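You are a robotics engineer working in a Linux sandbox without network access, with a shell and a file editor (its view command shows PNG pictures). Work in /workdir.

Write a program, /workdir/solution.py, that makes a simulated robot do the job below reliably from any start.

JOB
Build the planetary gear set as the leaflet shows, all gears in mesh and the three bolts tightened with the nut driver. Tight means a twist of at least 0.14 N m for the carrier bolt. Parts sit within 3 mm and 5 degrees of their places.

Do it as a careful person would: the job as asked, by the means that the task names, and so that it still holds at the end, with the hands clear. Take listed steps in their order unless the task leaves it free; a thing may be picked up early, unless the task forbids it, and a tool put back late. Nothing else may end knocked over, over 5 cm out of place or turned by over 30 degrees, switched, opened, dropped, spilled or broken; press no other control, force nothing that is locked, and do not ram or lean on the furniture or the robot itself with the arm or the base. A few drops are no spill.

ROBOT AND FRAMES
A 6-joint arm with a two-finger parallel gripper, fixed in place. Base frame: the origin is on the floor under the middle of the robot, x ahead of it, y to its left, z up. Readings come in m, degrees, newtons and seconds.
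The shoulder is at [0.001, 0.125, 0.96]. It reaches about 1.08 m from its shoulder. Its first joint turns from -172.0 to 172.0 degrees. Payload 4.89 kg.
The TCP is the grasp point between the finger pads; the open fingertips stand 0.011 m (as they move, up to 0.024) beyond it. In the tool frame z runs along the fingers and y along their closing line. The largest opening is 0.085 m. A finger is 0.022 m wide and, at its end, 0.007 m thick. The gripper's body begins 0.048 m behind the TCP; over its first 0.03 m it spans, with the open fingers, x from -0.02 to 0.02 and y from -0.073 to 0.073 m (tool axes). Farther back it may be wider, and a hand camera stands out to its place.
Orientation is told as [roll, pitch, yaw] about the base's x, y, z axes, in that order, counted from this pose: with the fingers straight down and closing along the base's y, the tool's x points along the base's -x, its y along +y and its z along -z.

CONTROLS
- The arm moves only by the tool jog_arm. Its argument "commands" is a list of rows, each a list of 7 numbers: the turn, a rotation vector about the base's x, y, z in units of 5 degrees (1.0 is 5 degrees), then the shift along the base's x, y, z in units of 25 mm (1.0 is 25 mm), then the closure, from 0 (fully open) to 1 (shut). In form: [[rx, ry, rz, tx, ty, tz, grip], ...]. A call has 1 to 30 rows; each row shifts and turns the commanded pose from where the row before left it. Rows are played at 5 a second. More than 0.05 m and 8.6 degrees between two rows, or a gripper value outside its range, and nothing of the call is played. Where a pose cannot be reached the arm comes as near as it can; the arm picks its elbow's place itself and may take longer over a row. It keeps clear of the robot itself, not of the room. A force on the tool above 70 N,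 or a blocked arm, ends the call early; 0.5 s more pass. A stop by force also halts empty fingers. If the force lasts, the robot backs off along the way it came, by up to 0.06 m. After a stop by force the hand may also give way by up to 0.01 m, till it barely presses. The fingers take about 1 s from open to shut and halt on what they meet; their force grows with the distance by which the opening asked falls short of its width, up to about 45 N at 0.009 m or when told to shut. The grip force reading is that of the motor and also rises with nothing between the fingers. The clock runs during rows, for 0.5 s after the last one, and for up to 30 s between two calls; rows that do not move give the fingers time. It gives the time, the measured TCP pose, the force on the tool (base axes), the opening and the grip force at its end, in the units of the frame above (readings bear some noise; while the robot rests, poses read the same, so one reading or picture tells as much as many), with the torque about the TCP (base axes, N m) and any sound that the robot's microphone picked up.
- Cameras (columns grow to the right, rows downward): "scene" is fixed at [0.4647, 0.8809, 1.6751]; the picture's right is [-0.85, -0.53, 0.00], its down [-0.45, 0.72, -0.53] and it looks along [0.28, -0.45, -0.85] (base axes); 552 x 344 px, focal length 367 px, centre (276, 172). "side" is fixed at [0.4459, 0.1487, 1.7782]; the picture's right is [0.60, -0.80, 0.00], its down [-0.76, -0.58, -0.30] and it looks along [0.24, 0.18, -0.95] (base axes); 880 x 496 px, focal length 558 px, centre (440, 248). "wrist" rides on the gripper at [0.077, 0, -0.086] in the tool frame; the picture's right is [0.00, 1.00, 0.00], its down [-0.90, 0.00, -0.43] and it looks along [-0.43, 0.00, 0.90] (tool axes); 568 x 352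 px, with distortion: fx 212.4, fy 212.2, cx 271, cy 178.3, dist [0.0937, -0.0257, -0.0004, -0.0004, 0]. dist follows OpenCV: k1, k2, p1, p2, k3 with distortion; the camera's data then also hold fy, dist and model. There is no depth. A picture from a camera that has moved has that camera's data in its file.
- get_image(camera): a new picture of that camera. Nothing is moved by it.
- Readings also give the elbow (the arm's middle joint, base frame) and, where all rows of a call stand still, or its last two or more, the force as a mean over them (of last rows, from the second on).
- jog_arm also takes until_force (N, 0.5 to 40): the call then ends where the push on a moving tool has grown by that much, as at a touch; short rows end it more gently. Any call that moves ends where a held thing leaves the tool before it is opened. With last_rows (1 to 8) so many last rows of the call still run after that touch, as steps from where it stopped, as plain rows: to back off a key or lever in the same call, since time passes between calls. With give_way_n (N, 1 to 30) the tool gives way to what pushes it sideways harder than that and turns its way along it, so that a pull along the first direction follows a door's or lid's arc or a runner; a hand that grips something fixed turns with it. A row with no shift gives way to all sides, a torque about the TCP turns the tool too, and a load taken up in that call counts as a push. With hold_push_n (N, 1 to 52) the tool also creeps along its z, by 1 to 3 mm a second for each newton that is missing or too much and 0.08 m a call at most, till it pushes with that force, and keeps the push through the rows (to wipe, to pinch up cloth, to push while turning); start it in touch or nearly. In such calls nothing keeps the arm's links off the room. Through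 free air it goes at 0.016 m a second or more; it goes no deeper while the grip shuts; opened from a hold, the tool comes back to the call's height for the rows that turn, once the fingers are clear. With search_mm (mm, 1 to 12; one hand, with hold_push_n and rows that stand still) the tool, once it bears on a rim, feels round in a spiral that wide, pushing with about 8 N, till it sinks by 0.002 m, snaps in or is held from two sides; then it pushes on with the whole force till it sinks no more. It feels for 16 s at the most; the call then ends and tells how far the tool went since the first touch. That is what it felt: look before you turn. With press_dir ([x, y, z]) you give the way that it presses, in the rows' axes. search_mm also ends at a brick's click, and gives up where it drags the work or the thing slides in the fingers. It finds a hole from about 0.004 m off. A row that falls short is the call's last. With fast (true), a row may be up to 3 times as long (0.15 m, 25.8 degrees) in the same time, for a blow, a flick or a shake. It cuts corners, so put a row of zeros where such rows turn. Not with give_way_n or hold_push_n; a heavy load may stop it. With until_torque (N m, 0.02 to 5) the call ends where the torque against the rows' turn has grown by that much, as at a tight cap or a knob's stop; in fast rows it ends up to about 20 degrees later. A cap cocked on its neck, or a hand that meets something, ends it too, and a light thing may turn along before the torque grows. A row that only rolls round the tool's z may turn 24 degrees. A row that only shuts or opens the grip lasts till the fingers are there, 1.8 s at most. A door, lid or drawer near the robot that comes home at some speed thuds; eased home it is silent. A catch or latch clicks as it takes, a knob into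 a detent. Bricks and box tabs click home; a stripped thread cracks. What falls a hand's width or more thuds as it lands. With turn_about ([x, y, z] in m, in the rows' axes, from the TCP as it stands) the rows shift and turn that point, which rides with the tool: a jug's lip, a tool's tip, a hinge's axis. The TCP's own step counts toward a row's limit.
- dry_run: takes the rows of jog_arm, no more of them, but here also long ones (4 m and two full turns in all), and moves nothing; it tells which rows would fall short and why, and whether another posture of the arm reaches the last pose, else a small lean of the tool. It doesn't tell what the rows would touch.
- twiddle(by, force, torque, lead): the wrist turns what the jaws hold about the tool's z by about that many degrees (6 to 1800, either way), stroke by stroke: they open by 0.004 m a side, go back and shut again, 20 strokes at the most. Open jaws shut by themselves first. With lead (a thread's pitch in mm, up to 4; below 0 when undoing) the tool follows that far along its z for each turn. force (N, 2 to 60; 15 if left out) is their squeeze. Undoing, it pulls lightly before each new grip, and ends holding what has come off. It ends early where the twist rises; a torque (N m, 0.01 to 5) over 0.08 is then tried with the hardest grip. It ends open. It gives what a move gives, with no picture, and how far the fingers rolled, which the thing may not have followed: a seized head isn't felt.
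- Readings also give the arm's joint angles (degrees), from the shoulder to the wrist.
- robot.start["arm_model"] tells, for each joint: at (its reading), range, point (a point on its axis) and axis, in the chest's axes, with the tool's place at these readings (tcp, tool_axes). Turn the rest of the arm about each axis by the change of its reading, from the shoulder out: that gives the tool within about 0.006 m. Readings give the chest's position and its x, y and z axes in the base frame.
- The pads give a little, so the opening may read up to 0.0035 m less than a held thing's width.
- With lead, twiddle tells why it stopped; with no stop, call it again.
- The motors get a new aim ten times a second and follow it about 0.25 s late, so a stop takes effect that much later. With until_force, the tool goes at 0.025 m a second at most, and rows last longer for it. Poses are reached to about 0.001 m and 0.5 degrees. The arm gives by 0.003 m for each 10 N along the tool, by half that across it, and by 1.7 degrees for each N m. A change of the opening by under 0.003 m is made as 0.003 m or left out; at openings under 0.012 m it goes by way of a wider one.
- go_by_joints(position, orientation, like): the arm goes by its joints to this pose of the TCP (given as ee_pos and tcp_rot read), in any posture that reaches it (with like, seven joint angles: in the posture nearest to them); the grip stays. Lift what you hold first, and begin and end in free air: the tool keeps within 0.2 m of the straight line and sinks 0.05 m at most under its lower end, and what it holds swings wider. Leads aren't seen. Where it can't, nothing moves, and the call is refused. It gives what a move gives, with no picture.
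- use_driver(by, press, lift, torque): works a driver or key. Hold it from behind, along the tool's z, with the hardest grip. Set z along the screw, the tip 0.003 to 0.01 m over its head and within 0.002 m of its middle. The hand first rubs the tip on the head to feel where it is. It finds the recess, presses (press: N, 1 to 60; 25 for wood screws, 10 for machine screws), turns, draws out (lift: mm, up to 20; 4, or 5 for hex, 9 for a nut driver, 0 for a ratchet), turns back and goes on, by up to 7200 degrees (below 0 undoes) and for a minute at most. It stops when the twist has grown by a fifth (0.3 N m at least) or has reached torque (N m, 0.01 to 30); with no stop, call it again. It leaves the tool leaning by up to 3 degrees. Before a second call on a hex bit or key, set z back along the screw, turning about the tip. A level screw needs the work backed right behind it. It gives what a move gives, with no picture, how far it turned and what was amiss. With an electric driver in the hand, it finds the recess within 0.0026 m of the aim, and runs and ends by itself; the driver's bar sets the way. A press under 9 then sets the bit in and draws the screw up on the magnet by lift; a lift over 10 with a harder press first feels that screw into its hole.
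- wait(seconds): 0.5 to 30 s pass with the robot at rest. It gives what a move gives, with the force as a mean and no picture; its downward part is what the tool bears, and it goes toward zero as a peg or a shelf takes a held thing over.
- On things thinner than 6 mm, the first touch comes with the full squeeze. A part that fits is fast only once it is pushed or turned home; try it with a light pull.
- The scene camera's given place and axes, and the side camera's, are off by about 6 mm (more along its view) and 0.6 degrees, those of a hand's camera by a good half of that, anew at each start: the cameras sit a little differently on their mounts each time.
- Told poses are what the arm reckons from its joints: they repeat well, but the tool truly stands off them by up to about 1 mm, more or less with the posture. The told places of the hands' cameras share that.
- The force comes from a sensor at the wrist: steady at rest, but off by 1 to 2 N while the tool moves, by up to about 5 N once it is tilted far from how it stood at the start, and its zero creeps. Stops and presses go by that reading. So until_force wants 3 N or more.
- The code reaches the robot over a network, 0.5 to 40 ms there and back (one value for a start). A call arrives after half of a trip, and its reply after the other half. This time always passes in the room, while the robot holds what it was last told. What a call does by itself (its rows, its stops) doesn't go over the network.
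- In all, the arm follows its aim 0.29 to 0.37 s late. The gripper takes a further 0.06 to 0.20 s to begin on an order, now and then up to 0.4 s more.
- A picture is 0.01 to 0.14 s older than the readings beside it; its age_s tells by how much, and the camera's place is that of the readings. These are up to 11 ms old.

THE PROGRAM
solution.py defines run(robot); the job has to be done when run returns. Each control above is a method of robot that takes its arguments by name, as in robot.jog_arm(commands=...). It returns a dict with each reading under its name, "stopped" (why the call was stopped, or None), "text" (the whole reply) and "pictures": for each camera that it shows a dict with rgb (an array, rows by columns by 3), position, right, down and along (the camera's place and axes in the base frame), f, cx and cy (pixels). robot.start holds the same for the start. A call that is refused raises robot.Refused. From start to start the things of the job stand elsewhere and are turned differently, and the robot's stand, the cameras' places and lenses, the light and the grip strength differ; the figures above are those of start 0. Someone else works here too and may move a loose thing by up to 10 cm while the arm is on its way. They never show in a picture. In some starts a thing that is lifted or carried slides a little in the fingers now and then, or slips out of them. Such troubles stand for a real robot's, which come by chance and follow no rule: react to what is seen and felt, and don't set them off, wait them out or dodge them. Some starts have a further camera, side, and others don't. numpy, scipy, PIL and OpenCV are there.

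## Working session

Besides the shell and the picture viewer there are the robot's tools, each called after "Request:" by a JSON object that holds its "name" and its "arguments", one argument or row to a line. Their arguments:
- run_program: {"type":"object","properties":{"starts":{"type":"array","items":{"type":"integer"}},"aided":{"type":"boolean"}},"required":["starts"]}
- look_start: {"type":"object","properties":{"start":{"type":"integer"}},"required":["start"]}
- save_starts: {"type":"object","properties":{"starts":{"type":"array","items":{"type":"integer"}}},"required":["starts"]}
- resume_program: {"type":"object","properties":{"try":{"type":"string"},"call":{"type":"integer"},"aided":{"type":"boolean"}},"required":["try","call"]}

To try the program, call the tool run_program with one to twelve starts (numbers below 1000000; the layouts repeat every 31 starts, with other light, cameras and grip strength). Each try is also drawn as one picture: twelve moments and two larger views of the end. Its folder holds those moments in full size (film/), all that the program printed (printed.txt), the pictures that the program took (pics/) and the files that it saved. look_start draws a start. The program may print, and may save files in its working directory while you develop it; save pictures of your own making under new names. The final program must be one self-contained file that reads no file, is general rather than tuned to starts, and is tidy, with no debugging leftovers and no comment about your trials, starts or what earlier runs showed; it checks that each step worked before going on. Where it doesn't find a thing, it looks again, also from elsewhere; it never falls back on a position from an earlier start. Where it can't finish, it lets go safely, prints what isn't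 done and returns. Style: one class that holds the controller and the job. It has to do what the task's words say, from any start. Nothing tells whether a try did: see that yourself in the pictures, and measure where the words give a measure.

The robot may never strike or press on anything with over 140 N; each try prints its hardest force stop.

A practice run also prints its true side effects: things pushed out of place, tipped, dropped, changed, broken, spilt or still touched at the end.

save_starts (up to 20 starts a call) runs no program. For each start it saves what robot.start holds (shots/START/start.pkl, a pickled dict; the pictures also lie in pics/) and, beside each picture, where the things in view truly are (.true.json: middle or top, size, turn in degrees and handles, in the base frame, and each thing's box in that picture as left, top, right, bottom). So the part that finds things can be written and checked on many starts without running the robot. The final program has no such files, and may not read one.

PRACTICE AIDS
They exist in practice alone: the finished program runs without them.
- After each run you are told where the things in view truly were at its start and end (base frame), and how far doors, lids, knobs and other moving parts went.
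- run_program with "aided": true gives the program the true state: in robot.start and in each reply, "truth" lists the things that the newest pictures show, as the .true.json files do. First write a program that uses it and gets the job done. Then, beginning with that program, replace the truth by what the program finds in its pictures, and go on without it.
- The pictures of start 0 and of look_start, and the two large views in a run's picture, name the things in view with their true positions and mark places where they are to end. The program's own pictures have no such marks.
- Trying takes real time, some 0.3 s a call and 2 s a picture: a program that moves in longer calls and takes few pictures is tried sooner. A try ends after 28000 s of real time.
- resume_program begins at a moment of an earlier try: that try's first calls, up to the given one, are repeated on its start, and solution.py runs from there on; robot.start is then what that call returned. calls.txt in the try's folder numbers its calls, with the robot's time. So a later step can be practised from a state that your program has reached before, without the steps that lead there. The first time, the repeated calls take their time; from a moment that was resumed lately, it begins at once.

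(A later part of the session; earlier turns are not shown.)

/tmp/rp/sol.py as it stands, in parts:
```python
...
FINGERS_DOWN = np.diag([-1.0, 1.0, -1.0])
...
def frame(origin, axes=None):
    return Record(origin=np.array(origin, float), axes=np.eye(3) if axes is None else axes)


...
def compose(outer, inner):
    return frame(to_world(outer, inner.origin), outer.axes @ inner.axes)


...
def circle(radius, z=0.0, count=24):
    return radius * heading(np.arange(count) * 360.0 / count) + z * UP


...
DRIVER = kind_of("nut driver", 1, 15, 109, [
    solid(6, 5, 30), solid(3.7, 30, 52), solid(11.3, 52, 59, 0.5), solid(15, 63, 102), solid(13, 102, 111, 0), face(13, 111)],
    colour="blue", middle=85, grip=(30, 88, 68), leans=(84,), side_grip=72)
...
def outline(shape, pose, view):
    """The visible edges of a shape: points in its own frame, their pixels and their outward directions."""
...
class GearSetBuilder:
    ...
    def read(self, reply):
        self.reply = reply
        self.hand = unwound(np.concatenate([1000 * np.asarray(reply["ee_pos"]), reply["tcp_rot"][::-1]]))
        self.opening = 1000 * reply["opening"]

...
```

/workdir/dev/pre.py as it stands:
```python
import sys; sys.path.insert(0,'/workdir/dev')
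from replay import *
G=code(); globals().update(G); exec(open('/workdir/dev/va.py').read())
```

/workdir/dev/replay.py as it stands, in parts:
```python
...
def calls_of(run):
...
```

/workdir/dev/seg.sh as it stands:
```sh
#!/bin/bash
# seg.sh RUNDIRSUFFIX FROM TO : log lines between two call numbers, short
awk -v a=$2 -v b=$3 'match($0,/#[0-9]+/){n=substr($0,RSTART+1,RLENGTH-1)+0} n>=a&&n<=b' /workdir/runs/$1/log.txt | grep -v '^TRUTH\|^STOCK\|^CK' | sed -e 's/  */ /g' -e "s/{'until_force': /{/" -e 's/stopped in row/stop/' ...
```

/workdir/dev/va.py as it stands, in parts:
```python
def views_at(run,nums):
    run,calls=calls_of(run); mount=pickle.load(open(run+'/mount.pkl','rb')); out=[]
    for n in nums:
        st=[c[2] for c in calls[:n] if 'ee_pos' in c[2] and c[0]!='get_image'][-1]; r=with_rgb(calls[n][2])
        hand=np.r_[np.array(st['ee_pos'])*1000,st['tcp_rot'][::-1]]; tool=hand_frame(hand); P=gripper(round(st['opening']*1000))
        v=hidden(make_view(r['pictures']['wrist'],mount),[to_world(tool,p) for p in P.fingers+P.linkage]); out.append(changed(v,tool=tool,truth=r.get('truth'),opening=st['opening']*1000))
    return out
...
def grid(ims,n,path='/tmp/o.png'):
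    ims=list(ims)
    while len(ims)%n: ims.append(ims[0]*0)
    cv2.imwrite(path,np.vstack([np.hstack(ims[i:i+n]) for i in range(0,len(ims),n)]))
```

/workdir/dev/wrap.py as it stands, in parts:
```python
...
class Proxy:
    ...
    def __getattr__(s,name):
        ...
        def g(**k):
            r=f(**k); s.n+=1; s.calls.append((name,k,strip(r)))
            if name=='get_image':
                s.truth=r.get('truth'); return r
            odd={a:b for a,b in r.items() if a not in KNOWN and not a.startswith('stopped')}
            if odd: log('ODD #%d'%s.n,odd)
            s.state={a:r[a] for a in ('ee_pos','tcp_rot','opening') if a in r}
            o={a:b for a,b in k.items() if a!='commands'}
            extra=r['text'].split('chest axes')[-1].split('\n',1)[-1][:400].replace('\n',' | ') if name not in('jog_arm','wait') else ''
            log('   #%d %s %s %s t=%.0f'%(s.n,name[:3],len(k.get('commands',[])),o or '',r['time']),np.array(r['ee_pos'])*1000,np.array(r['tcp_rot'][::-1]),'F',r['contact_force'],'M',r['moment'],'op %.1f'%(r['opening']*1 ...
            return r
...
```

Request:
{"name": "run_program", "arguments": {
  "starts": [2,3,6,8,10,12,13,16],
  "aided": true
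}}

```text
start 2: the program ran to its end; ended at 1401 s after 718 calls; force stops 0; side effects: none; picture: runs/026_start2/film.png
truly, at the start (base frame, m): planet carrier middle [0.67, 0.254, 0.757], turned 95.0 degrees; bronze thrust washer middle [0.698, 0.538, 0.759], turned -95.0 degrees; bronze thrust washer middle [0.694, 0.49, 0.759], turned -95.0 degrees; bronze thrust washer middle [0.69, 0.442, 0.759], turned -95.0 degrees; bronze thrust washer middle [0.685, 0.394, 0.759], turned -95.0 degrees; needle bearing middle [0.545, 0.499, 0.749], turned -78.0 degrees; planet gear middle [0.567, 0.115, 0.749], turned -10.0 degrees; needle bearing middle [0.581, 0.645, 0.749], turned -39.0 degrees; planet gear middle [0.866, 0.22, 0.749], turned -179.0 degrees; needle bearing middle [0.537, 0.254, 0.749], turned 140.0 degrees; planet gear middle [0.576, -0.145, 0.749], turned 84.0 degrees; sun gear middle [0.828, 0.333, 0.768], turned -174.0 degrees; ring gear middle [0.789, 0.036, 0.756], turned -25.0 degrees; carrier plate middle [0.83, 0.549, 0.75], turned -80.0 degrees; thrust bearing middle [0.626, 0.021, 0.745], turned 116.0 degrees; carrier bolt middle [0.535, 0.395, 0.747], turned -141.0 degrees
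truly, at the end (base frame, m): planet carrier middle [0.67, 0.254, 0.757], turned 95.0 degrees; bronze thrust washer middle [0.707, 0.238, 0.751], turned -165.0 degrees; bronze thrust washer middle [0.636, 0.23, 0.751], turned -127.0 degrees; bronze thrust washer middle [0.666, 0.295, 0.751], turned -77.0 degrees; bronze thrust washer middle [0.67, 0.254, 0.751], turned -143.0 degrees; needle bearing middle [0.636, 0.23, 0.761], turned -112.0 degrees; planet gear middle [0.666, 0.296, 0.761], turned 73.0 degrees; needle bearing middle [0.707, 0.238, 0.761], turned -75.0 degrees; planet gear middle [0.707, 0.238, 0.761], turned 144.0 degrees; needle bearing middle [0.666, 0.295, 0.761], turned 104.0 degrees; planet gear middle [0.636, 0.23, 0.761], turned -48.0 degrees; sun gear middle [0.67, 0.255, 0.78], turned -165.0 degrees; ring gear middle [0.67, 0.254, 0.766], turned -2.0 degrees; carrier plate middle [0.671, 0.255, 0.781], turned -25.0 degrees; thrust bearing middle [0.671, 0.255, 0.796], turned 130.0 degrees; carrier bolt middle [0.674, 0.213, 0.773], turned -101.0 degrees
The gear set is built and its bolts are tight.

start 3: the program ran to its end; ended at 1283 s after 635 calls; force stops 0; side effects: none; picture: runs/026_start3/film.png
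truly, at the start (base frame, m): planet carrier middle [0.783, 0.262, 0.757], turned 178.0 degrees; bronze thrust washer middle [0.618, 0.552, 0.759], turned -90.0 degrees; bronze thrust washer middle [0.618, 0.504, 0.759], turned -90.0 degrees; bronze thrust washer middle [0.618, 0.456, 0.759], turned -90.0 degrees; bronze thrust washer middle [0.618, 0.408, 0.759], turned -90.0 degrees; needle bearing middle [0.558, 0.329, 0.749], turned -16.0 degrees; planet gear middle [0.593, -0.068, 0.749], turned 86.0 degrees; needle bearing middle [0.511, 0.498, 0.749], turned 105.0 degrees; planet gear middle [0.496, 0.294, 0.749], turned -22.0 degrees; needle bearing middle [0.469, 0.443, 0.749], turned 78.0 degrees; planet gear middle [0.517, -0.142, 0.749], turned 116.0 degrees; sun gear middle [0.484, 0.573, 0.768], turned 33.0 degrees; ring gear middle [0.716, 0.068, 0.756], turned -39.0 degrees; carrier plate middle [0.744, 0.467, 0.75], turned 18.0 degrees; thrust bearing middle [0.5, 0.187, 0.745], turned -69.0 degrees; carrier bolt middle [0.777, 0.621, 0.747], turned 134.0 degrees
truly, at the end (base frame, m): planet carrier middle [0.783, 0.263, 0.757], turned 178.0 degrees; bronze thrust washer middle [0.803, 0.227, 0.751], turned -177.0 degrees; bronze thrust washer middle [0.741, 0.264, 0.751], turned -118.0 degrees; bronze thrust washer middle [0.805, 0.297, 0.751], turned -109.0 degrees; bronze thrust washer middle [0.783, 0.262, 0.751], turned -95.0 degrees; needle bearing middle [0.804, 0.298, 0.761], turned -24.0 degrees; planet gear middle [0.803, 0.226, 0.761], turned 34.0 degrees; needle bearing middle [0.803, 0.227, 0.761], turned 119.0 degrees; planet gear middle [0.742, 0.264, 0.761], turned -62.0 degrees; needle bearing middle [0.742, 0.263, 0.761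], turned 51.0 degrees; planet gear middle [0.805, 0.298, 0.761], turned 130.0 degrees; sun gear middle [0.783, 0.262, 0.78], turned -2.0 degrees; ring gear middle [0.783, 0.262, 0.766], turned -69.0 degrees; carrier plate middle [0.783, 0.262, 0.781], turned 58.0 degrees; thrust bearing middle [0.783, 0.262, 0.796], turned -71.0 degrees; carrier bolt middle [0.761, 0.227, 0.773], turned -139.0 degrees
The gear set is built and its bolts are tight.

start 6: the program ran to its end; ended at 1013 s after 506 calls; force stops 0; side effects: none; picture: runs/026_start6/film.png
truly, at the start (base frame, m): planet carrier middle [0.573, -0.591, 0.757], turned 38.0 degrees; bronze thrust washer middle [0.721, -0.294, 0.759], turned -135.0 degrees; bronze thrust washer middle [0.687, -0.328, 0.759], turned -135.0 degrees; bronze thrust washer middle [0.654, -0.362, 0.759], turned -135.0 degrees; bronze thrust washer middle [0.62, -0.396, 0.759], turned -135.0 degrees; needle bearing middle [0.738, -0.463, 0.749], turned 11.0 degrees; planet gear middle [0.31, -0.538, 0.749], turned 45.0 degrees; needle bearing middle [0.593, -0.226, 0.749], turned 150.0 degrees; planet gear middle [0.509, -0.4, 0.749], turned -175.0 degrees; needle bearing middle [0.701, -0.444, 0.749], turned -140.0 degrees; planet gear middle [0.141, -0.713, 0.749], turned -139.0 degrees; sun gear middle [0.417, -0.531, 0.768], turned -52.0 degrees; ring gear middle [0.429, -0.72, 0.756], turned -22.0 degrees; carrier plate middle [0.882, -0.442, 0.75], turned 146.0 degrees; thrust bearing middle [0.304, -0.629, 0.745], turned 154.0 degrees; carrier bolt middle [0.653, -0.5, 0.747], turned -121.0 degrees
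truly, at the end (base frame, m): planet carrier middle [0.573, -0.591, 0.757], turned 38.0 degrees; bronze thrust washer middle [0.578, -0.632, 0.751], turned -176.0 degrees; bronze thrust washer middle [0.535, -0.576, 0.751], turned 163.0 degrees; bronze thrust washer middle [0.605, -0.566, 0.751], turned -137.0 degrees; bronze thrust washer middle [0.573, -0.591, 0.751], turned 164.0 degrees; needle bearing middle [0.579, -0.632, 0.761], turned -6.0 degrees; planet gear middle [0.394, -0.558, 0.759], turned 46.0 degrees; needle bearing middle [0.605, -0.565, 0.761], turned 115.0 degrees; planet gear middle [0.605, -0.565, 0.761], turned 157.0 degrees; needle bearing middle [0.534, -0.576, 0.761], turned -152.0 degrees; planet gear middle [0.534, -0.576, 0.761], turned -83.0 degrees; sun gear middle [0.417, -0.53, 0.768], turned -52.0 degrees; ring gear middle [0.429, -0.72, 0.756], turned -22.0 degrees; carrier plate middle [0.882, -0.442, 0.75], turned 146.0 degrees; thrust bearing middle [0.304, -0.629, 0.745], turned 154.0 degrees; carrier bolt middle [0.653, -0.5, 0.747], turned -121.0 degrees
Stopped because there is no planet gear in sight that the fingers can take. Not done: fit a planet gear; fit a sun gear; fit a ring gear; fit a carrier plate; fit a bolt; fit a bolt; fit a bolt; tighten a bolt; tighten a bolt; tighten a bolt; put the nut driver back; fit a thrust bearing.

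start 8: the program ran to its end; ended at 1326 s after 655 calls; force stops 0; side effects: none; picture: runs/026_start8/film.png
truly, at the start (base frame, m): planet carrier middle [0.751, 0.272, 0.757], turned -116.0 degrees; bronze thrust washer middle [0.621, 0.574, 0.759], turned -104.0 degrees; bronze thrust washer middle [0.609, 0.528, 0.759], turned -104.0 degrees; bronze thrust washer middle [0.597, 0.481, 0.759], turned -104.0 degrees; bronze thrust washer middle [0.585, 0.435, 0.759], turned -104.0 degrees; needle bearing middle [0.476, 0.594, 0.749], turned 169.0 degrees; planet gear middle [0.493, 0.067, 0.749], turned -158.0 degrees; needle bearing middle [0.572, 0.262, 0.749], turned -132.0 degrees; planet gear middle [0.576, 0.203, 0.749], turned 72.0 degrees; needle bearing middle [0.469, 0.36, 0.749], turned 0.0 degrees; planet gear middle [0.725, -0.148, 0.749], turned 155.0 degrees; sun gear middle [0.7, 0.517, 0.768], turned 94.0 degrees; ring gear middle [0.629, 0.045, 0.756], turned 84.0 degrees; carrier plate middle [0.749, 0.682, 0.75], turned 132.0 degrees; thrust bearing middle [0.555, -0.115, 0.745], turned 17.0 degrees; carrier bolt middle [0.54, 0.311, 0.747], turned 61.0 degrees
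truly, at the end (base frame, m): planet carrier middle [0.751, 0.272, 0.757], turned -116.0 degrees; bronze thrust washer middle [0.732, 0.235, 0.751], turned -110.0 degrees; bronze thrust washer middle [0.728, 0.306, 0.751], turned -179.0 degrees; bronze thrust washer middle [0.792, 0.275, 0.751], turned -121.0 degrees; bronze thrust washer middle [0.751, 0.272, 0.751], turned -97.0 degrees; needle bearing middle [0.732, 0.235, 0.761], turned 143.0 degrees; planet gear middle [0.792, 0.275, 0.761], turned -165.0 degrees; needle bearing middle [0.728, 0.306, 0.761], turned -149.0 degrees; planet gear middle [0.728, 0.306, 0.761], turned 52.0 degrees; needle bearing middle [0.792, 0.275, 0.761], turned -12.0 degrees; planet gear middle [0.733, 0.235, 0.761], turned -118.0 degrees; sun gear middle [0.751, 0.272, 0.78], turned 86.0 degrees; ring gear middle [0.751, 0.271, 0.766], turned 124.0 degrees; carrier plate middle [0.751, 0.272, 0.781], turned 123.0 degrees; thrust bearing middle [0.751, 0.271, 0.796], turned 55.0 degrees; carrier bolt middle [0.709, 0.27, 0.773], turned -57.0 degrees
The gear set is built and its bolts are tight.

start 10: the program ran to its end; ended at 1420 s after 717 calls; force stops 0; side effects: none; picture: runs/026_start10/film.png
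truly, at the start (base frame, m): planet carrier middle [0.831, 0.316, 0.757], turned 1.0 degrees; bronze thrust washer middle [0.642, 0.663, 0.759], turned -83.0 degrees; bronze thrust washer middle [0.647, 0.615, 0.759], turned -83.0 degrees; bronze thrust washer middle [0.653, 0.568, 0.759], turned -83.0 degrees; bronze thrust washer middle [0.659, 0.52, 0.759], turned -83.0 degrees; needle bearing middle [0.875, 0.503, 0.749], turned 145.0 degrees; planet gear middle [0.626, -0.014, 0.749], turned -76.0 degrees; needle bearing middle [0.532, 0.367, 0.749], turned 119.0 degrees; planet gear middle [0.6, 0.234, 0.749], turned 112.0 degrees; needle bearing middle [0.551, 0.53, 0.749], turned -83.0 degrees; planet gear middle [0.557, -0.005, 0.749], turned 32.0 degrees; sun gear middle [0.587, 0.367, 0.768], turned 86.0 degrees; ring gear middle [0.726, 0.125, 0.756], turned 15.0 degrees; carrier plate middle [0.837, 0.607, 0.75], turned 116.0 degrees; thrust bearing middle [0.52, 0.293, 0.745], turned 106.0 degrees; carrier bolt middle [0.726, 0.387, 0.747], turned 118.0 degrees
truly, at the end (base frame, m): planet carrier middle [0.831, 0.315, 0.757], turned 1.0 degrees; bronze thrust washer middle [0.81, 0.279, 0.751], turned -172.0 degrees; bronze thrust washer middle [0.809, 0.35, 0.751], turned -54.0 degrees; bronze thrust washer middle [0.871, 0.316, 0.751], turned -114.0 degrees; bronze thrust washer middle [0.83, 0.315, 0.751], turned -116.0 degrees; needle bearing middle [0.811, 0.279, 0.761], turned 143.0 degrees; planet gear middle [0.809, 0.351, 0.761], turned -70.0 degrees; needle bearing middle [0.872, 0.316, 0.761], turned 131.0 degrees; planet gear middle [0.811, 0.279, 0.761], turned 25.0 degrees; needle bearing middle [0.809, 0.351, 0.761], turned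 -162.0 degrees; planet gear middle [0.872, 0.316, 0.761], turned 98.0 degrees; sun gear middle [0.831, 0.315, 0.78], turned 80.0 degrees; ring gear middle [0.831, 0.315, 0.766], turned 31.0 degrees; carrier plate middle [0.831, 0.315, 0.781], turned 120.0 degrees; thrust bearing middle [0.831, 0.315, 0.796], turned 96.0 degrees; carrier bolt middle [0.789, 0.315, 0.773], turned 166.0 degrees
The gear set is built and its bolts are tight.

start 12: the program ran to its end; ended at 1349 s after 691 calls; force stops 0; side effects: none; picture: runs/026_start12/film.png
truly, at the start (base frame, m): planet carrier middle [0.608, 0.335, 0.757], turned -178.0 degrees; bronze thrust washer middle [0.649, 0.607, 0.759], turned -124.0 degrees; bronze thrust washer middle [0.622, 0.568, 0.759], turned -124.0 degrees; bronze thrust washer middle [0.595, 0.528, 0.759], turned -124.0 degrees; bronze thrust washer middle [0.568, 0.488, 0.759], turned -124.0 degrees; needle bearing middle [0.747, 0.56, 0.749], turned -50.0 degrees; planet gear middle [0.542, -0.029, 0.749], turned -162.0 degrees; needle bearing middle [0.473, 0.376, 0.749], turned 76.0 degrees; planet gear middle [0.469, 0.143, 0.749], turned -174.0 degrees; needle bearing middle [0.699, 0.767, 0.749], turned 51.0 degrees; planet gear middle [0.493, 0.257, 0.749], turned 1.0 degrees; sun gear middle [0.775, 0.373, 0.768], turned -107.0 degrees; ring gear middle [0.619, 0.117, 0.756], turned -108.0 degrees; carrier plate middle [0.797, 0.665, 0.75], turned 32.0 degrees; thrust bearing middle [0.594, -0.092, 0.745], turned 180.0 degrees; carrier bolt middle [0.714, 0.354, 0.747], turned -27.0 degrees
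truly, at the end (base frame, m): planet carrier middle [0.608, 0.334, 0.757], turned -178.0 degrees; bronze thrust washer middle [0.63, 0.299, 0.751], turned -96.0 degrees; bronze thrust washer middle [0.566, 0.333, 0.751], turned -141.0 degrees; bronze thrust washer middle [0.627, 0.37, 0.751], turned 179.0 degrees; bronze thrust washer middle [0.607, 0.334, 0.751], turned 174.0 degrees; needle bearing middle [0.567, 0.333, 0.761], turned -59.0 degrees; planet gear middle [0.567, 0.333, 0.761], turned -154.0 degrees; planet gear middle [0.627, 0.371, 0.761], turned -132.0 degrees; needle bearing middle [0.629, 0.299, 0.761], turned 29.0 degrees; planet gear middle [0.63, 0.299, 0.761], turned 37.0 degrees; sun gear middle [0.607, 0.335, 0.78], turned -98.0 degrees; ring gear middle [0.608, 0.335, 0.766], turned -88.0 degrees; carrier plate middle [0.607, 0.335, 0.781], turned 61.0 degrees; thrust bearing middle [0.607, 0.335, 0.796], turned -143.0 degrees; carrier bolt middle [0.588, 0.297, 0.773], turned 23.0 degrees; carrier bolt middle [0.586, 0.37, 0.773], turned -77.0 degrees
The gear set is built and its bolts are tight.

start 13: the program ran to its end; ended at 3058 s after 1877 calls; force stops 0; side effects: gs driver is still touched; picture: runs/026_start13/film.png
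truly, at the start (base frame, m): planet carrier middle [0.848, 0.143, 0.757], turned -169.0 degrees; bronze thrust washer middle [0.71, 0.409, 0.759], turned -88.0 degrees; bronze thrust washer middle [0.712, 0.361, 0.759], turned -88.0 degrees; bronze thrust washer middle [0.713, 0.313, 0.759], turned -88.0 degrees; bronze thrust washer middle [0.715, 0.265, 0.759], turned -88.0 degrees; needle bearing middle [0.814, 0.404, 0.749], turned -49.0 degrees; planet gear middle [0.658, 0.002, 0.749], turned -101.0 degrees; needle bearing middle [0.574, 0.236, 0.749], turned 113.0 degrees; planet gear middle [0.603, -0.126, 0.749], turned -137.0 degrees; needle bearing middle [0.589, 0.289, 0.749], turned -43.0 degrees; planet gear middle [0.626, -0.34, 0.749], turned 8.0 degrees; sun gear middle [0.766, -0.013, 0.768], turned 55.0 degrees; ring gear middle [0.833, -0.148, 0.756], turned -85.0 degrees; carrier plate middle [0.9, 0.306, 0.75], turned -80.0 degrees; thrust bearing middle [0.731, -0.298, 0.745], turned -112.0 degrees; carrier bolt middle [0.872, 0.401, 0.747], turned 33.0 degrees
truly, at the end (base frame, m): planet carrier middle [0.848, 0.144, 0.757], turned -170.0 degrees; bronze thrust washer middle [0.875, 0.112, 0.751], turned 158.0 degrees; bronze thrust washer middle [0.807, 0.137, 0.751], turned -156.0 degrees; bronze thrust washer middle [0.862, 0.182, 0.751], turned -95.0 degrees; bronze thrust washer middle [0.848, 0.144, 0.751], turned -105.0 degrees; needle bearing middle [0.875, 0.113, 0.761], turned -96.0 degrees; planet gear middle [0.807, 0.136, 0.761], turned -25.0 degrees; needle bearing middle [0.862, 0.182, 0.761], turned 134.0 degrees; planet gear middle [0.862, 0.182, 0.761], turned -49.0 degrees; needle bearing middle [0.807, 0.136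, 0.761], turned -77.0 degrees; planet gear middle [0.875, 0.113, 0.761], turned 45.0 degrees; sun gear middle [0.848, 0.144, 0.78], turned 70.0 degrees; ring gear middle [0.848, 0.143, 0.766], turned -80.0 degrees; carrier plate middle [0.848, 0.143, 0.781], turned -50.0 degrees; thrust bearing middle [0.731, -0.298, 0.745], turned -112.0 degrees; carrier bolt middle [0.89, 0.151, 0.773], turned 117.0 degrees
Stopped because the nut driver doesn't go into its seat. Not done: put the nut driver back; fit a thrust bearing.
attempt(wrapped(step))
  File "solution.py", line 1588, in attempt
    self.recover()
    ~~~~~~~~~~~~^^
  File "solution.py", line 1708, in g
    if s.troubles>MAXT: raise SystemError('too many troubles')
                        ^^^^^^^^^^^^^^^^^^^^^^^^^^^^^^^^^^^^^^
SystemError: too many troubles

start 16: the program ran to its end; ended at 1847 s after 941 calls; force stops 0; side effects: none; picture: runs/026_start16/film.png
truly, at the start (base frame, m): planet carrier middle [0.671, 0.39, 0.757], turned -129.0 degrees; bronze thrust washer middle [0.573, 0.721, 0.759], turned -100.0 degrees; bronze thrust washer middle [0.565, 0.674, 0.759], turned -100.0 degrees; bronze thrust washer middle [0.556, 0.626, 0.759], turned -100.0 degrees; bronze thrust washer middle [0.548, 0.579, 0.759], turned -100.0 degrees; needle bearing middle [0.432, 0.57, 0.749], turned 168.0 degrees; planet gear middle [0.499, 0.292, 0.749], turned -89.0 degrees; needle bearing middle [0.479, 0.416, 0.749], turned 99.0 degrees; planet gear middle [0.427, 0.2, 0.749], turned 166.0 degrees; needle bearing middle [0.54, 0.476, 0.749], turned 77.0 degrees; planet gear middle [0.448, 0.098, 0.749], turned 26.0 degrees; sun gear middle [0.774, 0.568, 0.768], turned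 111.0 degrees; ring gear middle [0.727, 0.177, 0.756], turned 9.0 degrees; carrier plate middle [0.713, 0.688, 0.75], turned -8.0 degrees; thrust bearing middle [0.549, 0.155, 0.745], turned 38.0 degrees; carrier bolt middle [0.47, 0.503, 0.746], turned -130.0 degrees
truly, at the end (base frame, m): planet carrier middle [0.671, 0.39, 0.757], turned -129.0 degrees; bronze thrust washer middle [0.712, 0.383, 0.751], turned -114.0 degrees; bronze thrust washer middle [0.645, 0.357, 0.751], turned -68.0 degrees; bronze thrust washer middle [0.656, 0.428, 0.751], turned -138.0 degrees; bronze thrust washer middle [0.671, 0.39, 0.751], turned 162.0 degrees; needle bearing middle [0.712, 0.383, 0.761], turned -176.0 degrees; planet gear middle [0.712, 0.383, 0.761], turned -129.0 degrees; needle bearing middle [0.656, 0.428, 0.761], turned 77.0 degrees; planet gear middle [0.645, 0.357, 0.761], turned -175.0 degrees; needle bearing middle [0.646, 0.357, 0.761], turned 61.0 degrees; planet gear middle [0.656, 0.428, 0.761], turned 65.0 degrees; sun gear middle [0.672, 0.389, 0.78], turned 111.0 degrees; ring gear middle [0.671, 0.388, 0.766], turned 29.0 degrees; carrier plate middle [0.671, 0.39, 0.781], turned -9.0 degrees; thrust bearing middle [0.672, 0.389, 0.796], turned 58.0 degrees; carrier bolt middle [0.698, 0.422, 0.773], turned 155.0 degrees
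The gear set is built and its bolts are tight.
```

```bash
cd /workdir; for s in 2 3 6 8 10 12 13 16; do echo == $s; grep 'TROUBLE\|^END' runs/026_start$s/log.txt | sed -e "s/RuntimeError//" -e "s/'//g" | cut -c1-190; grep INSERT runs/026_start$s/log.txt | awk '{n=$(NF-2)} n>2||$NF>2{print}' | tr '\n' '|'; echo; done
```

```text
== 2
TROUBLE #350 ("the bolt doesnt go into its seat") in [fit, bring_to_seat, take, put_down, stand_in_rack, insert, insert]
END real 2777s cpu 152s mem 362
INSERT #350 bolt lowerings 1 left 17.2|INSERT #695 nut driver lowerings 9 left -0.5|
== 3
END real 2587s cpu 125s mem 334
INSERT #268 ring gear lowerings 1 left 4.0|INSERT #441 bolt lowerings 3 left 0.8|
== 6
TROUBLE #134 (the fingers missed the needle bearing) in [fit, bring_to_seat, take, pick, pick]
TROUBLE #239 (the planet gear slipped out of the fingers) in [fit, bring_to_seat, views_over, look_from, travel, follow, play]
TROUBLE #317 (there is no planet gear in sight that the fingers can take) in [fit, bring_to_seat, take]
TROUBLE #354 (there is no planet gear in sight that the fingers can take) in [fit, bring_to_seat, take]
TROUBLE #391 (the planet gear is not where it was seen) in [fit, bring_to_seat, take, approach, measure, measure]
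TROUBLE #430 (the planet gear is not where it was seen) in [fit, bring_to_seat, take, approach, measure, measure]
TROUBLE #469 (the planet gear is not where it was seen) in [fit, bring_to_seat, take, approach, measure, measure]
TROUBLE #503 (there is no planet gear in sight that the fingers can take) in [fit, bring_to_seat, take]
END real 1111s cpu 282s mem 402

== 8
TROUBLE #371 (the bolt is not where it was seen) in [fit, bring_to_seat, take, approach, measure, measure]
END real 2560s cpu 142s mem 365
INSERT #267 sun gear lowerings 4 left 1.7|INSERT #287 ring gear lowerings 1 left 4.3|INSERT #632 nut driver lowerings 4 left -0.2|
== 10
TROUBLE #606 (the nut driver has slid in the fingers) in [tighten]
END real 2603s cpu 154s mem 362
INSERT #307 ring gear lowerings 2 left 3.8|INSERT #479 bolt lowerings 7 left 0.2|
== 12
TROUBLE #636 (the fingers missed the thrust bearing) in [fit, bring_to_seat, take, pick, pick]
END real 2534s cpu 148s mem 363
INSERT #296 ring gear lowerings 2 left 3.2|INSERT #441 bolt lowerings 3 left 0.5|
== 13
TROUBLE #374 (the fingers missed the bolt) in [fit, bring_to_seat, take, pick, pick]
TROUBLE #677 ("a bolt doesnt come tight") in [tighten]
TROUBLE #813 ("the nut driver doesnt go into its seat") in [<lambda>, recover, put_down, stand_driver, insert, insert]
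TROUBLE #1108 ("the nut driver doesnt go into its seat") in [put_driver_back, stand_driver, insert, insert]
TROUBLE #1227 ("the nut driver doesnt go into its seat") in [<lambda>, recover, put_down, stand_driver, insert, insert]
TROUBLE #1341 ("the nut driver doesnt go into its seat") in [<lambda>, recover, put_down, stand_driver, insert, insert]
TROUBLE #1468 ("the nut driver doesnt go into its seat") in [<lambda>, recover, put_down, stand_driver, insert, insert]
TROUBLE #1584 ("the nut driver doesnt go into its seat") in [<lambda>, recover, put_down, stand_driver, insert, insert]
TROUBLE #1707 ("the nut driver doesnt go into its seat") in [<lambda>, recover, put_down, stand_driver, insert, insert]
TROUBLE #1752 ("the nut driver doesnt go into its seat") in [<lambda>, put_down, stand_driver, insert, insert]
TROUBLE #1875 ("the nut driver doesnt go into its seat") in [<lambda>, recover, put_down, stand_driver, insert, insert]
END real 5298s cpu 307s mem 394
INSERT #281 ring gear lowerings 1 left 4.0|INSERT #346 bolt lowerings 4 left -0.3|INSERT #472 bolt lowerings 8 left -0.6|INSERT #739 nut driver lowerings 11 left 26.2|INSERT #813 nut driver lowerings 11 left 25.0|INSERT #859 nut driver lowerings 11 left 25.1|INSERT #932 nut driver lowerings 9 left 0.1|INSERT #1108 nut driver lowerings 11 left 25.6|INSERT #1152 nut driver lowerings 11 left 24.4|INSERT #1227 nut driver lowerings 11 left 24.6|INSERT #1269 nut driver lowerings 11 left 24.5|INSERT #1341 nut driver lowerings 11 left 24.8|INSERT #1392 nut driver lowerings 11 left 24.5|INSERT #1468 nut driver lowerings 11 left 24.5|INSERT #1515 nut driver lowerings 11 left 24.7|INSERT #1584 nut driver lowerings 11 left 24.5|INSERT #1628 nut driver lowerings 11 left 24.6|INSERT #1707 nut driver lowerings 11 left 24.7|INSERT #1752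 nut driver lowerings 11 left 25.2|INSERT #1800 nut driver lowerings 11 left 24.3|INSERT #1875 nut driver lowerings 11 left 24.8|
== 16
TROUBLE #385 ("the bolt doesnt go into its seat") in [fit, bring_to_seat, take, put_down, stand_in_rack, insert, insert]
TROUBLE #446 ("the bolt doesnt go into its seat") in [fit, bring_to_seat, take, put_down, stand_in_rack, insert, insert]
TROUBLE #540 (the fingers missed the bolt) in [fit, bring_to_seat, take, pick, pick]
TROUBLE #641 (the bolt slipped out of the fingers) in [fit, bring_to_seat, take, put_down, stand_in_rack, views_over, look_from, travel, follow, play]
TROUBLE #690 (the fingers missed the bolt) in [fit, bring_to_seat, take, pick, pick]
END real 3006s cpu 252s mem 371
INSERT #302 ring gear lowerings 2 left 2.4|INSERT #385 bolt lowerings 7 left 14.9|INSERT #446 bolt lowerings 1 left 13.8|
```

```bash
cd /workdir; dev/seg.sh 026_start6 222 241 150; grep -A1 'TROUBLE #239' runs/026_start6/log.txt | tail -1 | cut -c1-900;  dev/seg.sh 026_start6 120 135 150; ls runs/026_start6/pics | tail -4
```

```text
GRIP #222 needle bearing [-1.48 -0.46 27.54] change [-0.89 -0.4 0. ] [0. 0. 0.] score 0.82 TRUE d=[-0.38 -2.39 0.36] tilt 0 
MEASURE #222 carrier 0.74 [ 572.22 -592.23 757.76] moved [-0.25 0.15 0. ] lean 0.0 spin 38.0 TRUE d=[-0.78 -1.23 0.76] tilt 0 dyaw -0.0
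 #223 2 [ 576.8 -632.3 806.3] [-53. 0.3 0.4] F [-0.7, -0.1, 0.3] M [-0.01, -0.1, 0.03] op 18.1 45.0 
 #224 2 [ 577.7 -631.3 805.1] [-53. 0.3 0.4] F [-0.8, 0.0, 0.1] M [-0.01, -0.11, 0.02] op 18.1 44.8 
 #225 10 {8} [ 577.8 -632.6 779.7] [-53. 0.2 0.4] F [-0.9, 0.3, 2.4] M [-0.07, -0.12, 0.02] op 18.1 44.3 
INSERT #225 needle bearing lowerings 1 left -0.1
 #226 1 [ 577.8 -632.4 778.8] [-53. 0.2 0.4] F [-0.7, 0.0, -0.3] M [-0.01, -0.08, 0.03] op 23.7 0.0 
 #227 5 [ 577.6 -632.6 823. ] [-53. 0.2 0.4] F [-0.8, -0.4, 0.1] M [0.04, -0.11, 0.0] op 23.7 0.1 
SITS #228 needle bearing True 0.62 gap 0.5 
CONFIRM #228 needle bearing 6 TRUE d=[-0.92 -1.19 0.26] tilt 0 real 602s
 #229 1 [ 577.6 -632.7 822.9] [-53. 0.2 0.4] F [-0.9, -0.2, 0.1] M [0.0, -0.12, 0.0] op 53.6 0.1 
 #230 13 [ 338.9 -591.6 821. ] [-59.9 0. 0.5] F [-0.2, 0.0, -0.4] M [-0.03, -0.02, 0.03] op 53.6 0.0 
 #232 7 [ 309.1 -539.5 811. ] [-59.9 -0.2 0. ] F [-0.7, 0.3, 0.4] M [-0.07, -0.1, 0.03] op 53.6 0.1 
MEASURE #233 planet gear 0.80 [ 309.34 -539.41 749.26] moved [ 0.2 -0.1 0.11] lean 0.0 spin -3.1 TRUE d=[-0.66 -1.41 0.26] tilt 0 dyaw -0.1
PICK #233 planet gear fit cost 0.0 [ 309.34 -539.41 766.25 -63.12 0. 0. ] 53.5
 #234 1 [ 309.1 -539.5 811. ] [-59.9 -0.1 0. ] F [-0.8, 0.2, 0.4] M [-0.05, -0.11, 0.03] op 53.6 0.1 
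 #235 2 [ 309.1 -539.5 811. ] [-62.9 -0.1 0. ] F [-0.8, -0.3, 0.2] M [0.05, -0.12, 0.03] op 53.6 0.0 
 #236 15 {5.0} [ 308.9 -539.6 766.7] [-62.9 -0.1 0. ] F [-0.6, 0.1, -0.2] M [-0.01, -0.06, 0.02] op 53.6 0.1 
 #237 1 [ 308.9 -539.6 766.9] [-62.9 -0.2 0. ] F [-0.6, 0.1, -0.3] M [0.0, -0.06, 0.03] op 41.4 43.3 
 #238 3 [ 308.9 -539.3 780.8] [-62.9 -0.2 0. ] F [-0.9, -0.3, -1.5] M [0.01, -0.13, 0.0] op 41.4 43.9 
 #239 17 [ 452.9 -559.9 831.8] [-46.2 0. -0.3] F [-1.4, 0.0, 0.2] M [-0.01, -0.18, 0.02] op 10.7 1.3 stop 8: the held thing left the tool 
TROUBLE #239 RuntimeError('the planet gear slipped out of the fingers') in ['fit', 'bring_to_seat', 'views_over', 'look_from', 'travel', 'follow', 'pl
TRUTH [('t carrier', [573, -591, 757], 0), ('st washer', [578, -632, 751], 0), ('st washer', [535, -576, 751], 0), ('st washer', [605, -566, 751], 0), ('st washer', [573, -591, 751], 0), ('e bearing', [579, -632, 761], 0), ('anet gear', [394, -558, 759], 37), ('e bearing', [606, -565, 761], 0), ('anet gear', [509, -400, 749], 0), ('e bearing', [534, -576, 761], 0), ('anet gear', [141, -713, 749], 0), ('sun gear', [417, -530, 768], 0), ('ring gear', [429, -720, 756], 0), ('ier plate', [882, -442, 750], 0), ('t bearing', [304, -629, 745], 0), ('rier bolt', [653, -500, 747], 90)]
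 #120 8 {8} [ 578.2 -633. 776.9] [-53.7 0. 0.2] F [-0.6, -0.1, 0.0] M [0.01, -0.09, 0.04] op 29.2 44.8 
INSERT #120 bronze washer lowerings 1 left -0.0
 #121 1 [ 578.2 -633. 776.9] [-53.7 0. 0.2] F [-0.5, -0.1, 0.2] M [0.01, -0.06, 0.04] op 35.2 0.1 
 #122 5 [ 578.3 -632.5 821.4] [-53.7 0. 0.2] F [-0.4, -0.6, -0.2] M [0.07, -0.04, 0.0] op 35.2 0.0 
SITS #123 bronze washer True 0.90 gap 0.9 
CONFIRM #123 bronze washer 3 TRUE d=[-0.02 -1.04 0.26] tilt 0 real 410s
 #124 1 [ 578.2 -632.5 821.3] [-53.7 0. 0.2] F [-0.3, -0.6, -0.2] M [0.07, -0.03, 0.0] op 50.0 0.1 
 #125 17 [ 646.6 -251.2 823.7] [-23.9 0. -0.2] F [-0.7, -0.4, -0.4] M [0.04, -0.11, 0.02] op 50.0 0.1 
 #127 6 [ 592.2 -227.6 813.6] [-24. 0.2 0. ] F [-0.2, 0.0, -0.2] M [0.01, -0.02, 0.05] op 50.0 0.0 
MEASURE #128 needle bearing 0.83 [ 592.68 -227.64 749.26] moved [ 0.36 -0.24 -0.61] lean 0.0 spin 0.0 TRUE d=[-0.32 -1.64 0.26] tilt 0 
PICK #128 needle bearing fit cost 0.0 [ 592.68 -227.64 768.17 -24. 0. 0. ] 30
 #129 1 [ 592.3 -227.6 813.6] [-23.9 0.2 0. ] F [-0.5, 0.0, -0.3] M [0.0, -0.05, 0.05] op 30.0 0.1 
 #130 2 [ 592.3 -227.6 813.6] [-23.9 0.2 0. ] F [-0.4, -0.1, -0.1] M [0.01, -0.04, 0.05] op 30.0 0.0 
 #131 16 {5.0} [ 593.1 -227.5 767.3] [-24. 0.3 0. ] F [-0.3, -0.3, 0.3] M [0.04, -0.05, 0.02] op 30.0 0.1 
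 #132 1 [ 593.2 -227.4 767.3] [-24. 0.3 0. ] F [-0.2, -0.2, 0.5] M [0.02, -0.02, 0.02] op 0.0 33.8 
 #133 1 [ 593.2 -227.4 767.3] [-24. 0.3 0. ] F [-0.4, -0.2, 0.4] M [0.02, -0.05, 0.02] op 30.0 0.0 
 #134 4 [ 593. -227.2 806.8] [-24. 0.3 0. ] F [-0.3, -0.4, -0.2] M [0.06, -0.05, 0.01] op 30.0 0.0 
TROUBLE #134 RuntimeError('the fingers missed the needle bearing') in ['fit', 'bring_to_seat', 'take', 'pick', 'pick']
546_scene.json
546_scene.png
547_wrist.json
547_wrist.png
```

View /workdir/runs/026_start6/sheet1.png

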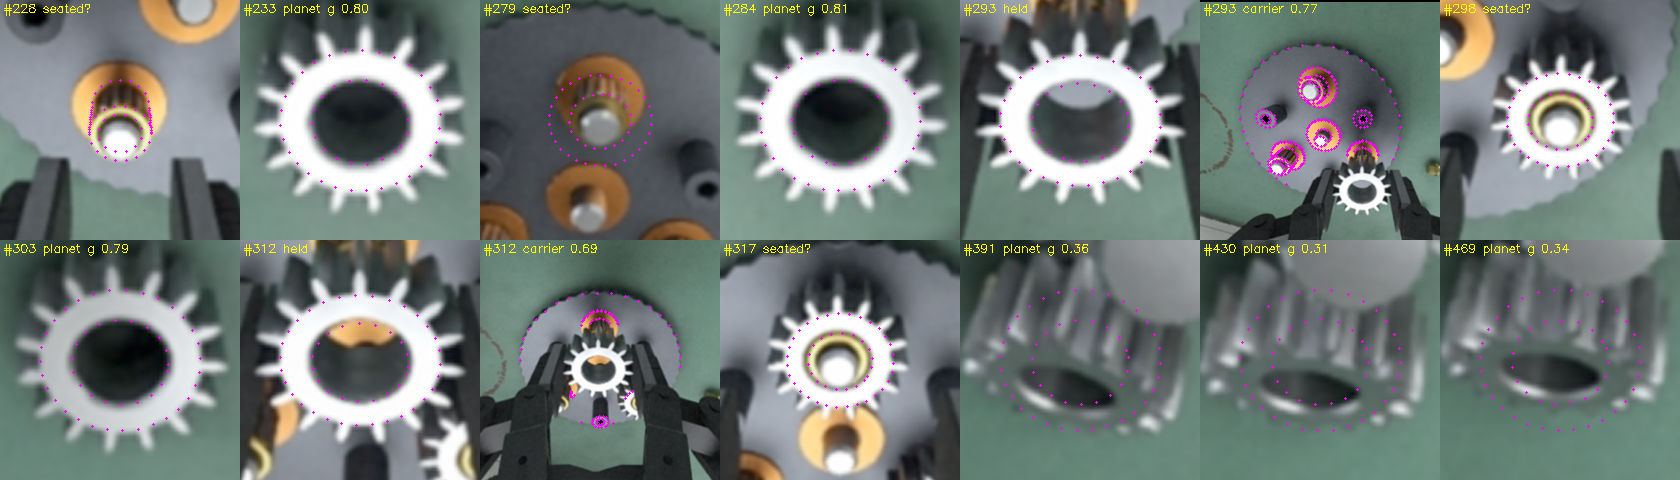

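```bash
cd /workdir; grep -v '^   #' runs/026_start13/log.txt | awk 'match($0,/#[0-9]+/){n=substr($0,RSTART+1,RLENGTH-1)+0} n>=490&&n<=1110' | grep -v '^TRUTH\|^STOCK\|^CK' | sed -e 's/  */ /g' -e 's/real.*//' -e 's/nut driver/drv/' -e 's/change.*score//' -e 's/TRUE.*//' | awk '/^STROKE/{printf "S%s %s/%s ", $2,substr($3,1,1),$5; next} /^GRIP/{gsub(/[\[\]]/,""); printf "g%s(%s) ",$(NF-1),$NF; next} {print ""; print}' | cut -c1-1500; dev/seg.sh 026_start13 684 700 140
```

```text
INSERT #490 bolt lowerings 1 left 0.3

SITS #493 bolt True 0.40 gap 0.5 

CONFIRM #493 bolt 14 

MEASURE #498 bolt 0.64 [872.2 400.48 744.62] moved [ 1.12 0.11 -1.51] lean 82.4 spin 29.9 

PICK #498 bolt move cost 215.7 [882.53 407.9 767.56 35.66 -15. 0. ] 22

MEASURE #512 bolt 0.65 [803.56 335.7 744.71] moved [-6.44 -4.3 0.09] lean 83.7 spin 107.3 

PICK #512 bolt raise cost 101.8 [792.98 358.8 762.22 114.6 60. 0. ] 22
g41.22(0.73) g40.68(0.69) 
MEASURE #522 wooden block 0.75 [683.12 335.9 753.14] moved [-1.86 -0. 0. ] lean 0.0 spin -88.0 

INSERT #524 bolt lowerings 1 left -0.8

MEASURE #531 bolt 0.54 [656.44 255.48 764.14] moved [-0.35 -1.48 0. ] lean 0.0 spin 22.0 

PICK #531 bolt fit cost 0.0 [656.44 255.48 794.17 21.95 0. 0. ] 22
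g43.06(0.65) 
MEASURE #540 carrier 0.66 [847.23 142.27 756.14] moved [-0.04 -0.38 0. ] lean 0.0 spin 70.8 

INSERT #542 bolt lowerings 1 left -0.4

SITS #545 bolt True 0.55 gap 1.0 

CONFIRM #545 bolt 15 

MEASURE #550 drv 0.71 [ 954.8 -170.78 823.64] moved [-1.06 -0.14 1.19] lean 0.0 spin 0.0 

PICK #550 drv move cost 208.5 [ 954.45 -170.7 829.18 -12. -8. 0. ] 42

MEASURE #564 drv 0.58 [ 849.6 -140.12 823.64] moved [-0.4 -0.12 4.99] lean 0.1 spin 1.9 

PICK #564 drv fit cost 0.0 [ 849.6 -140.11 829.87 -10.06 0. 0. ] 42
g95.06(0.38) 
MEASURE #573 carrier 0.61 [847.08 142.18 756.14] moved [-0.09 0.09 0. ] lean 0.0 spin 69.7 
S#576 F/4.9 g94.56(0.35) S#580 F/11.2 g94.06(0.28) S#584 F/11.0 g94.56(0.24) S#588 F/2.7 g93.56(0.26) S#592 F/9.7 g94.06(0.28) S#596 F/1.5 g93.56(0.19) S#600 F/9.8 g92.06(0.19) S#604 F/11.0 g90.06(0.28) S#608 F/12.6 g89.06(0.23) S#612 F/13.7 g88.56(0.23) S#616 F/14.3 g88.56(0.27) S#620 F/14.1 g87.56(0.27) S#624 F/15.0 g88.56(0.22) S#628 F/14.0 g87.06(0.30) S#632 F/15.5 g88.56(0.28) S#636 F/13.9 g88.56(0.24) S#640 F/13.7 g88.06(0.18) S#644 F/14.1 g88.56(0.19) S#648 F/13.5 g87.56(0.28) S#652 F/14.4 g86.06(0.14) S#656 F/15.8 g88.56(0.17) S#660 F/13.3 g86.56(0.35) S#664 F/15.3 g86.06(0.30) S#668 F/16.1 g86.56(0.40) S#672 F/15.5 g88.06(0.28) S#676 F/13.8 g87.56(0.24) 
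TROUBLE #677 RuntimeError("a bolt doesn't come tight") in ['tighten']
g88.56(0.22) g86.56(0.26) 
MEASURE #685 driver's stand 0.72 [ 955.56 -170.84 752.14] moved [ 1.66 0.57 -0.72] lean 0.0 spin -1.2 

INSERT #739 drv lowerings 11 left 26.2
g93.06(0.34) g93.06(0.27) 
MEASURE #775 driver's stand 0.79 [ 957.86 -172.16 752.14] moved [0.07 0.07 0.04] lean 0.0 spin -1.3 

INSERT #813 drv lowerings 11 left 25.0

TROUBLE #813 RuntimeError("the drv doesn't go into its seat") in ['<lambda>', 'recover', 'put_down', 'stand_driver', 'insert', 'insert']
g92.56(0.28) g93.06(0.21) 
MEASURE #821 driver's stand 0.79 [ 957.75 -171.84 752.14] moved [-0.11 0.32 0. ] lean 0.0 spin -1.2 

INSERT #859 drv lowerings 11 left 25.1
g92.56(0.39) g92.06(0.36) 
MEASURE #896 driver's stand 0.81 [ 957.6 -172.56 752.14] moved [-0.64 -0.3 0.18] lean 0.0 spin -1.1 

INSERT #932 drv lowerings 9 left 0.1

MEASURE #935 drv 0.73 [ 958.41 -171.97 823.43] moved [ 5.54 -0.3 -0.04] lean 4.0 spin 0.2 

MEASURE #940 drv 0.72 [ 957.98 -171.67 823.43] moved [-0.44 0.29 0. ] lean 4.0 spin 0.2 

PICK #940 drv move cost 208.5 [ 957.42 -171.56 828.96 -11.78 -8. 0. ] 42

MEASURE #954 drv 0.55 [ 848.88 -180.35 823.41] moved [-1.12 -0.35 4.55] lean 4.2 spin -9.1 

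PICK #954 drv fit cost 0.1 [ 848.68 -180.27 829.63 -9.12 0. 0. ] 42
g92.75(0.38) 
MEASURE #963 carrier 0.59 [847.99 143.19 756.14] moved [ 0.33 0.09 -0.4 ] lean 0.0 spin 71.7 
S#972 T/3.8 g92.25(0.26) 
MEASURE #977 carrier 0.57 [847.93 143.06 756.14] moved [-0.06 -0.13 0. ] lean 0.0 spin 69.2 
S#980 F/16.5 g92.75(0.18) S#984 F/7.1 g92.25(0.18) S#988 F/14.9 g92.25(0.30) S#992 F/12.9 g91.75(0.10) S#996 F/12.1 g91.75(0.14) S#1000 F/4.8 g92.25(0.19) S#1011 T/3.5 g91.25(0.15) 
MEASURE #1016 carrier 0.56 [848.16 143.27 756.14] moved [0.23 0.21 0. ] lean 0.0 spin 71.3 
S#1019 F/8.6 g91.75(0.24) S#1023 F/13.8 g91.25(0.16) S#1027 F/13.7 g91.25(0.12) S#1031 F/12.7 g90.75(0.18) S#1035 F/5.7 g90.75(0.28) S#1039 F/11.7 g91.25(0.19) S#1048 T/3.7 g90.75(0.10) g90.75(0.20) 
MEASURE #1054 driver's stand 0.71 [ 957.5 -171.67 752.14] moved [-0.1 0.88 0. ] lean 0.0 spin -1.7 

INSERT #1108 drv lowerings 11 left 25.6

TROUBLE #1108 RuntimeError("the drv doesn't go into its seat") in ['put_driver_back', 'stand_driver', 'insert', 'insert']
 #684 6 [ 951.2 -171.2 880.9] [-12.1 -1.4 0.4] F [-0.5, 0.3, -0.7] M [0.0, -0.05, 0.0] op 28.9 34.6 
GRIP #685 nut driver [-0.43 -0.31 86.56] change [ 0. 0. -2.] [0. 0. 0.] score 0.26 
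MEASURE #685 driver's stand 0.72 [ 955.56 -170.84 752.14] moved [ 1.66 0.57 -0.72] lean 0.0 spin -1.2 
 #686 3 [ 953. -170.9 852.8] [-11.6 -1.4 0.2] F [-1.8, -0.4, 5.2] M [-0.06, 0.13, -0.02] op 28.9 34.9 
 #687 2 [ 953.2 -170.7 852.8] [-11.6 -1.4 0.1] F [-3.1, -0.3, 8.1] M [-0.11, 0.16, -0.03] op 28.9 34.6 
 #688 10 {8} [ 953.1 -171. 852.8] [-11.6 -1.4 0.3] F [0.1, -0.6, 0.5] M [-0.03, -0.06, 0.01] op 28.9 35.2 stop 4: FORCE 
 #689 2 [ 953.1 -170.7 852.8] [-11.6 -1.4 0.2] F [-1.4, -0.3, 5.4] M [-0.08, 0.05, -0.01] op 28.9 34.7 
 #690 2 [ 953.5 -170.7 852.8] [-11.6 -1.2 0.2] F [-3.2, 0.1, 9.4] M [-0.03, 0.14, -0.02] op 28.9 34.7 
 #691 2 [ 953.3 -170.5 852.8] [-11.6 -1.7 0. ] F [-4.4, 0.4, 11.1] M [0.01, 0.25, -0.04] op 28.9 34.4 
 #692 2 [ 953.3 -170.4 852.8] [-11.6 -1.8 0. ] F [-4.6, 0.8, 14.5] M [-0.03, 0.26, -0.04] op 28.9 35.1 
 #693 10 {8} [ 954.2 -170.7 852.7] [-11.6 -2. 0.1] F [-0.1, -0.7, 2.4] M [-0.09, -0.04, -0.02] op 28.9 35.1 stop 4: FORCE 
 #694 2 [ 954.5 -170.5 852.7] [-11.6 -1.9 -0.1] F [-1.9, -0.5, 5.9] M [-0.16, 0.08, -0.04] op 28.9 35.0 
 #695 2 [ 954.1 -170.3 852.6] [-11.6 -2.2 -0.1] F [-1.5, -1.1, 8.7] M [-0.11, 0.02, -0.03] op 28.9 34.8 
 #696 2 [ 953.9 -170. 852.8] [-11.7 -2.4 -0.2] F [-1.1, -3.4, 9.8] M [-0.17, -0.01, -0.04] op 28.9 34.3 
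 #697 2 [ 954.3 -170.4 852.9] [-11.5 -2. -0.1] F [-0.8, -3.3, 13.3] M [-0.34, -0.1, -0.01] op 28.9 35.4 
 #698 10 {8} [ 954. -170.3 852.8] [-11.6 -2. 0.1] F [0.6, -1.8, 2.4] M [-0.1, -0.12, -0.01] op 28.9 34.7 stop 4: FORCE 
 #699 2 [ 953.5 -169.6 852.9] [-11.7 -1.8 0.4] F [1.0, -2.4, 5.4] M [-0.17, -0.17, -0.05] op 28.9 35.1 
 #700 2 [ 952.9 -169.6 852.8] [-11.7 -2. 0.6] F [1.4, -1.9, 8.3] M [-0.07, -0.29, -0.03] op 28.9 35.1 
```

```bash
cd /workdir; cat > /tmp/t1.py <<'EOF'
exec(open('/workdir/dev/pre.py').read())
run='026_start13'
r,calls=calls_of(run)
nums=[i for i,c in enumerate(calls) if c[0]=='get_image' and c[1]['camera']=='wrist']
pick=[min(nums,key=lambda n:abs(n-k)) for k in (571,577,597,613,653,683,775,961,1020,1052)]
ims=[]
for n,v in zip(pick,views_at(run,pick)):
    a=v.image[140:352,205:337,::-1]; a=(255*(np.clip(a,0,255)/255.)**0.7).astype(np.uint8)
    k=2.3; a=cv2.resize(a,None,fx=k,fy=k,interpolation=cv2.INTER_CUBIC)
    w=compose(v.tool,frame([0,0,91.],FINGERS_DOWN)); e=outline(DRIVER.shape,w,v)
    for q in e.pixels[::2]: cv2.circle(a,tuple(np.round((q-[205,140]+.5)*k-.5).astype(int)),1,(255,0,255),-1)
    cv2.putText(a,str(n),(3,12),0,.5,(0,255,255),1); ims.append(a)
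grid(ims,5)
EOF
python3 /tmp/t1.py
```

```text
(no output)
```

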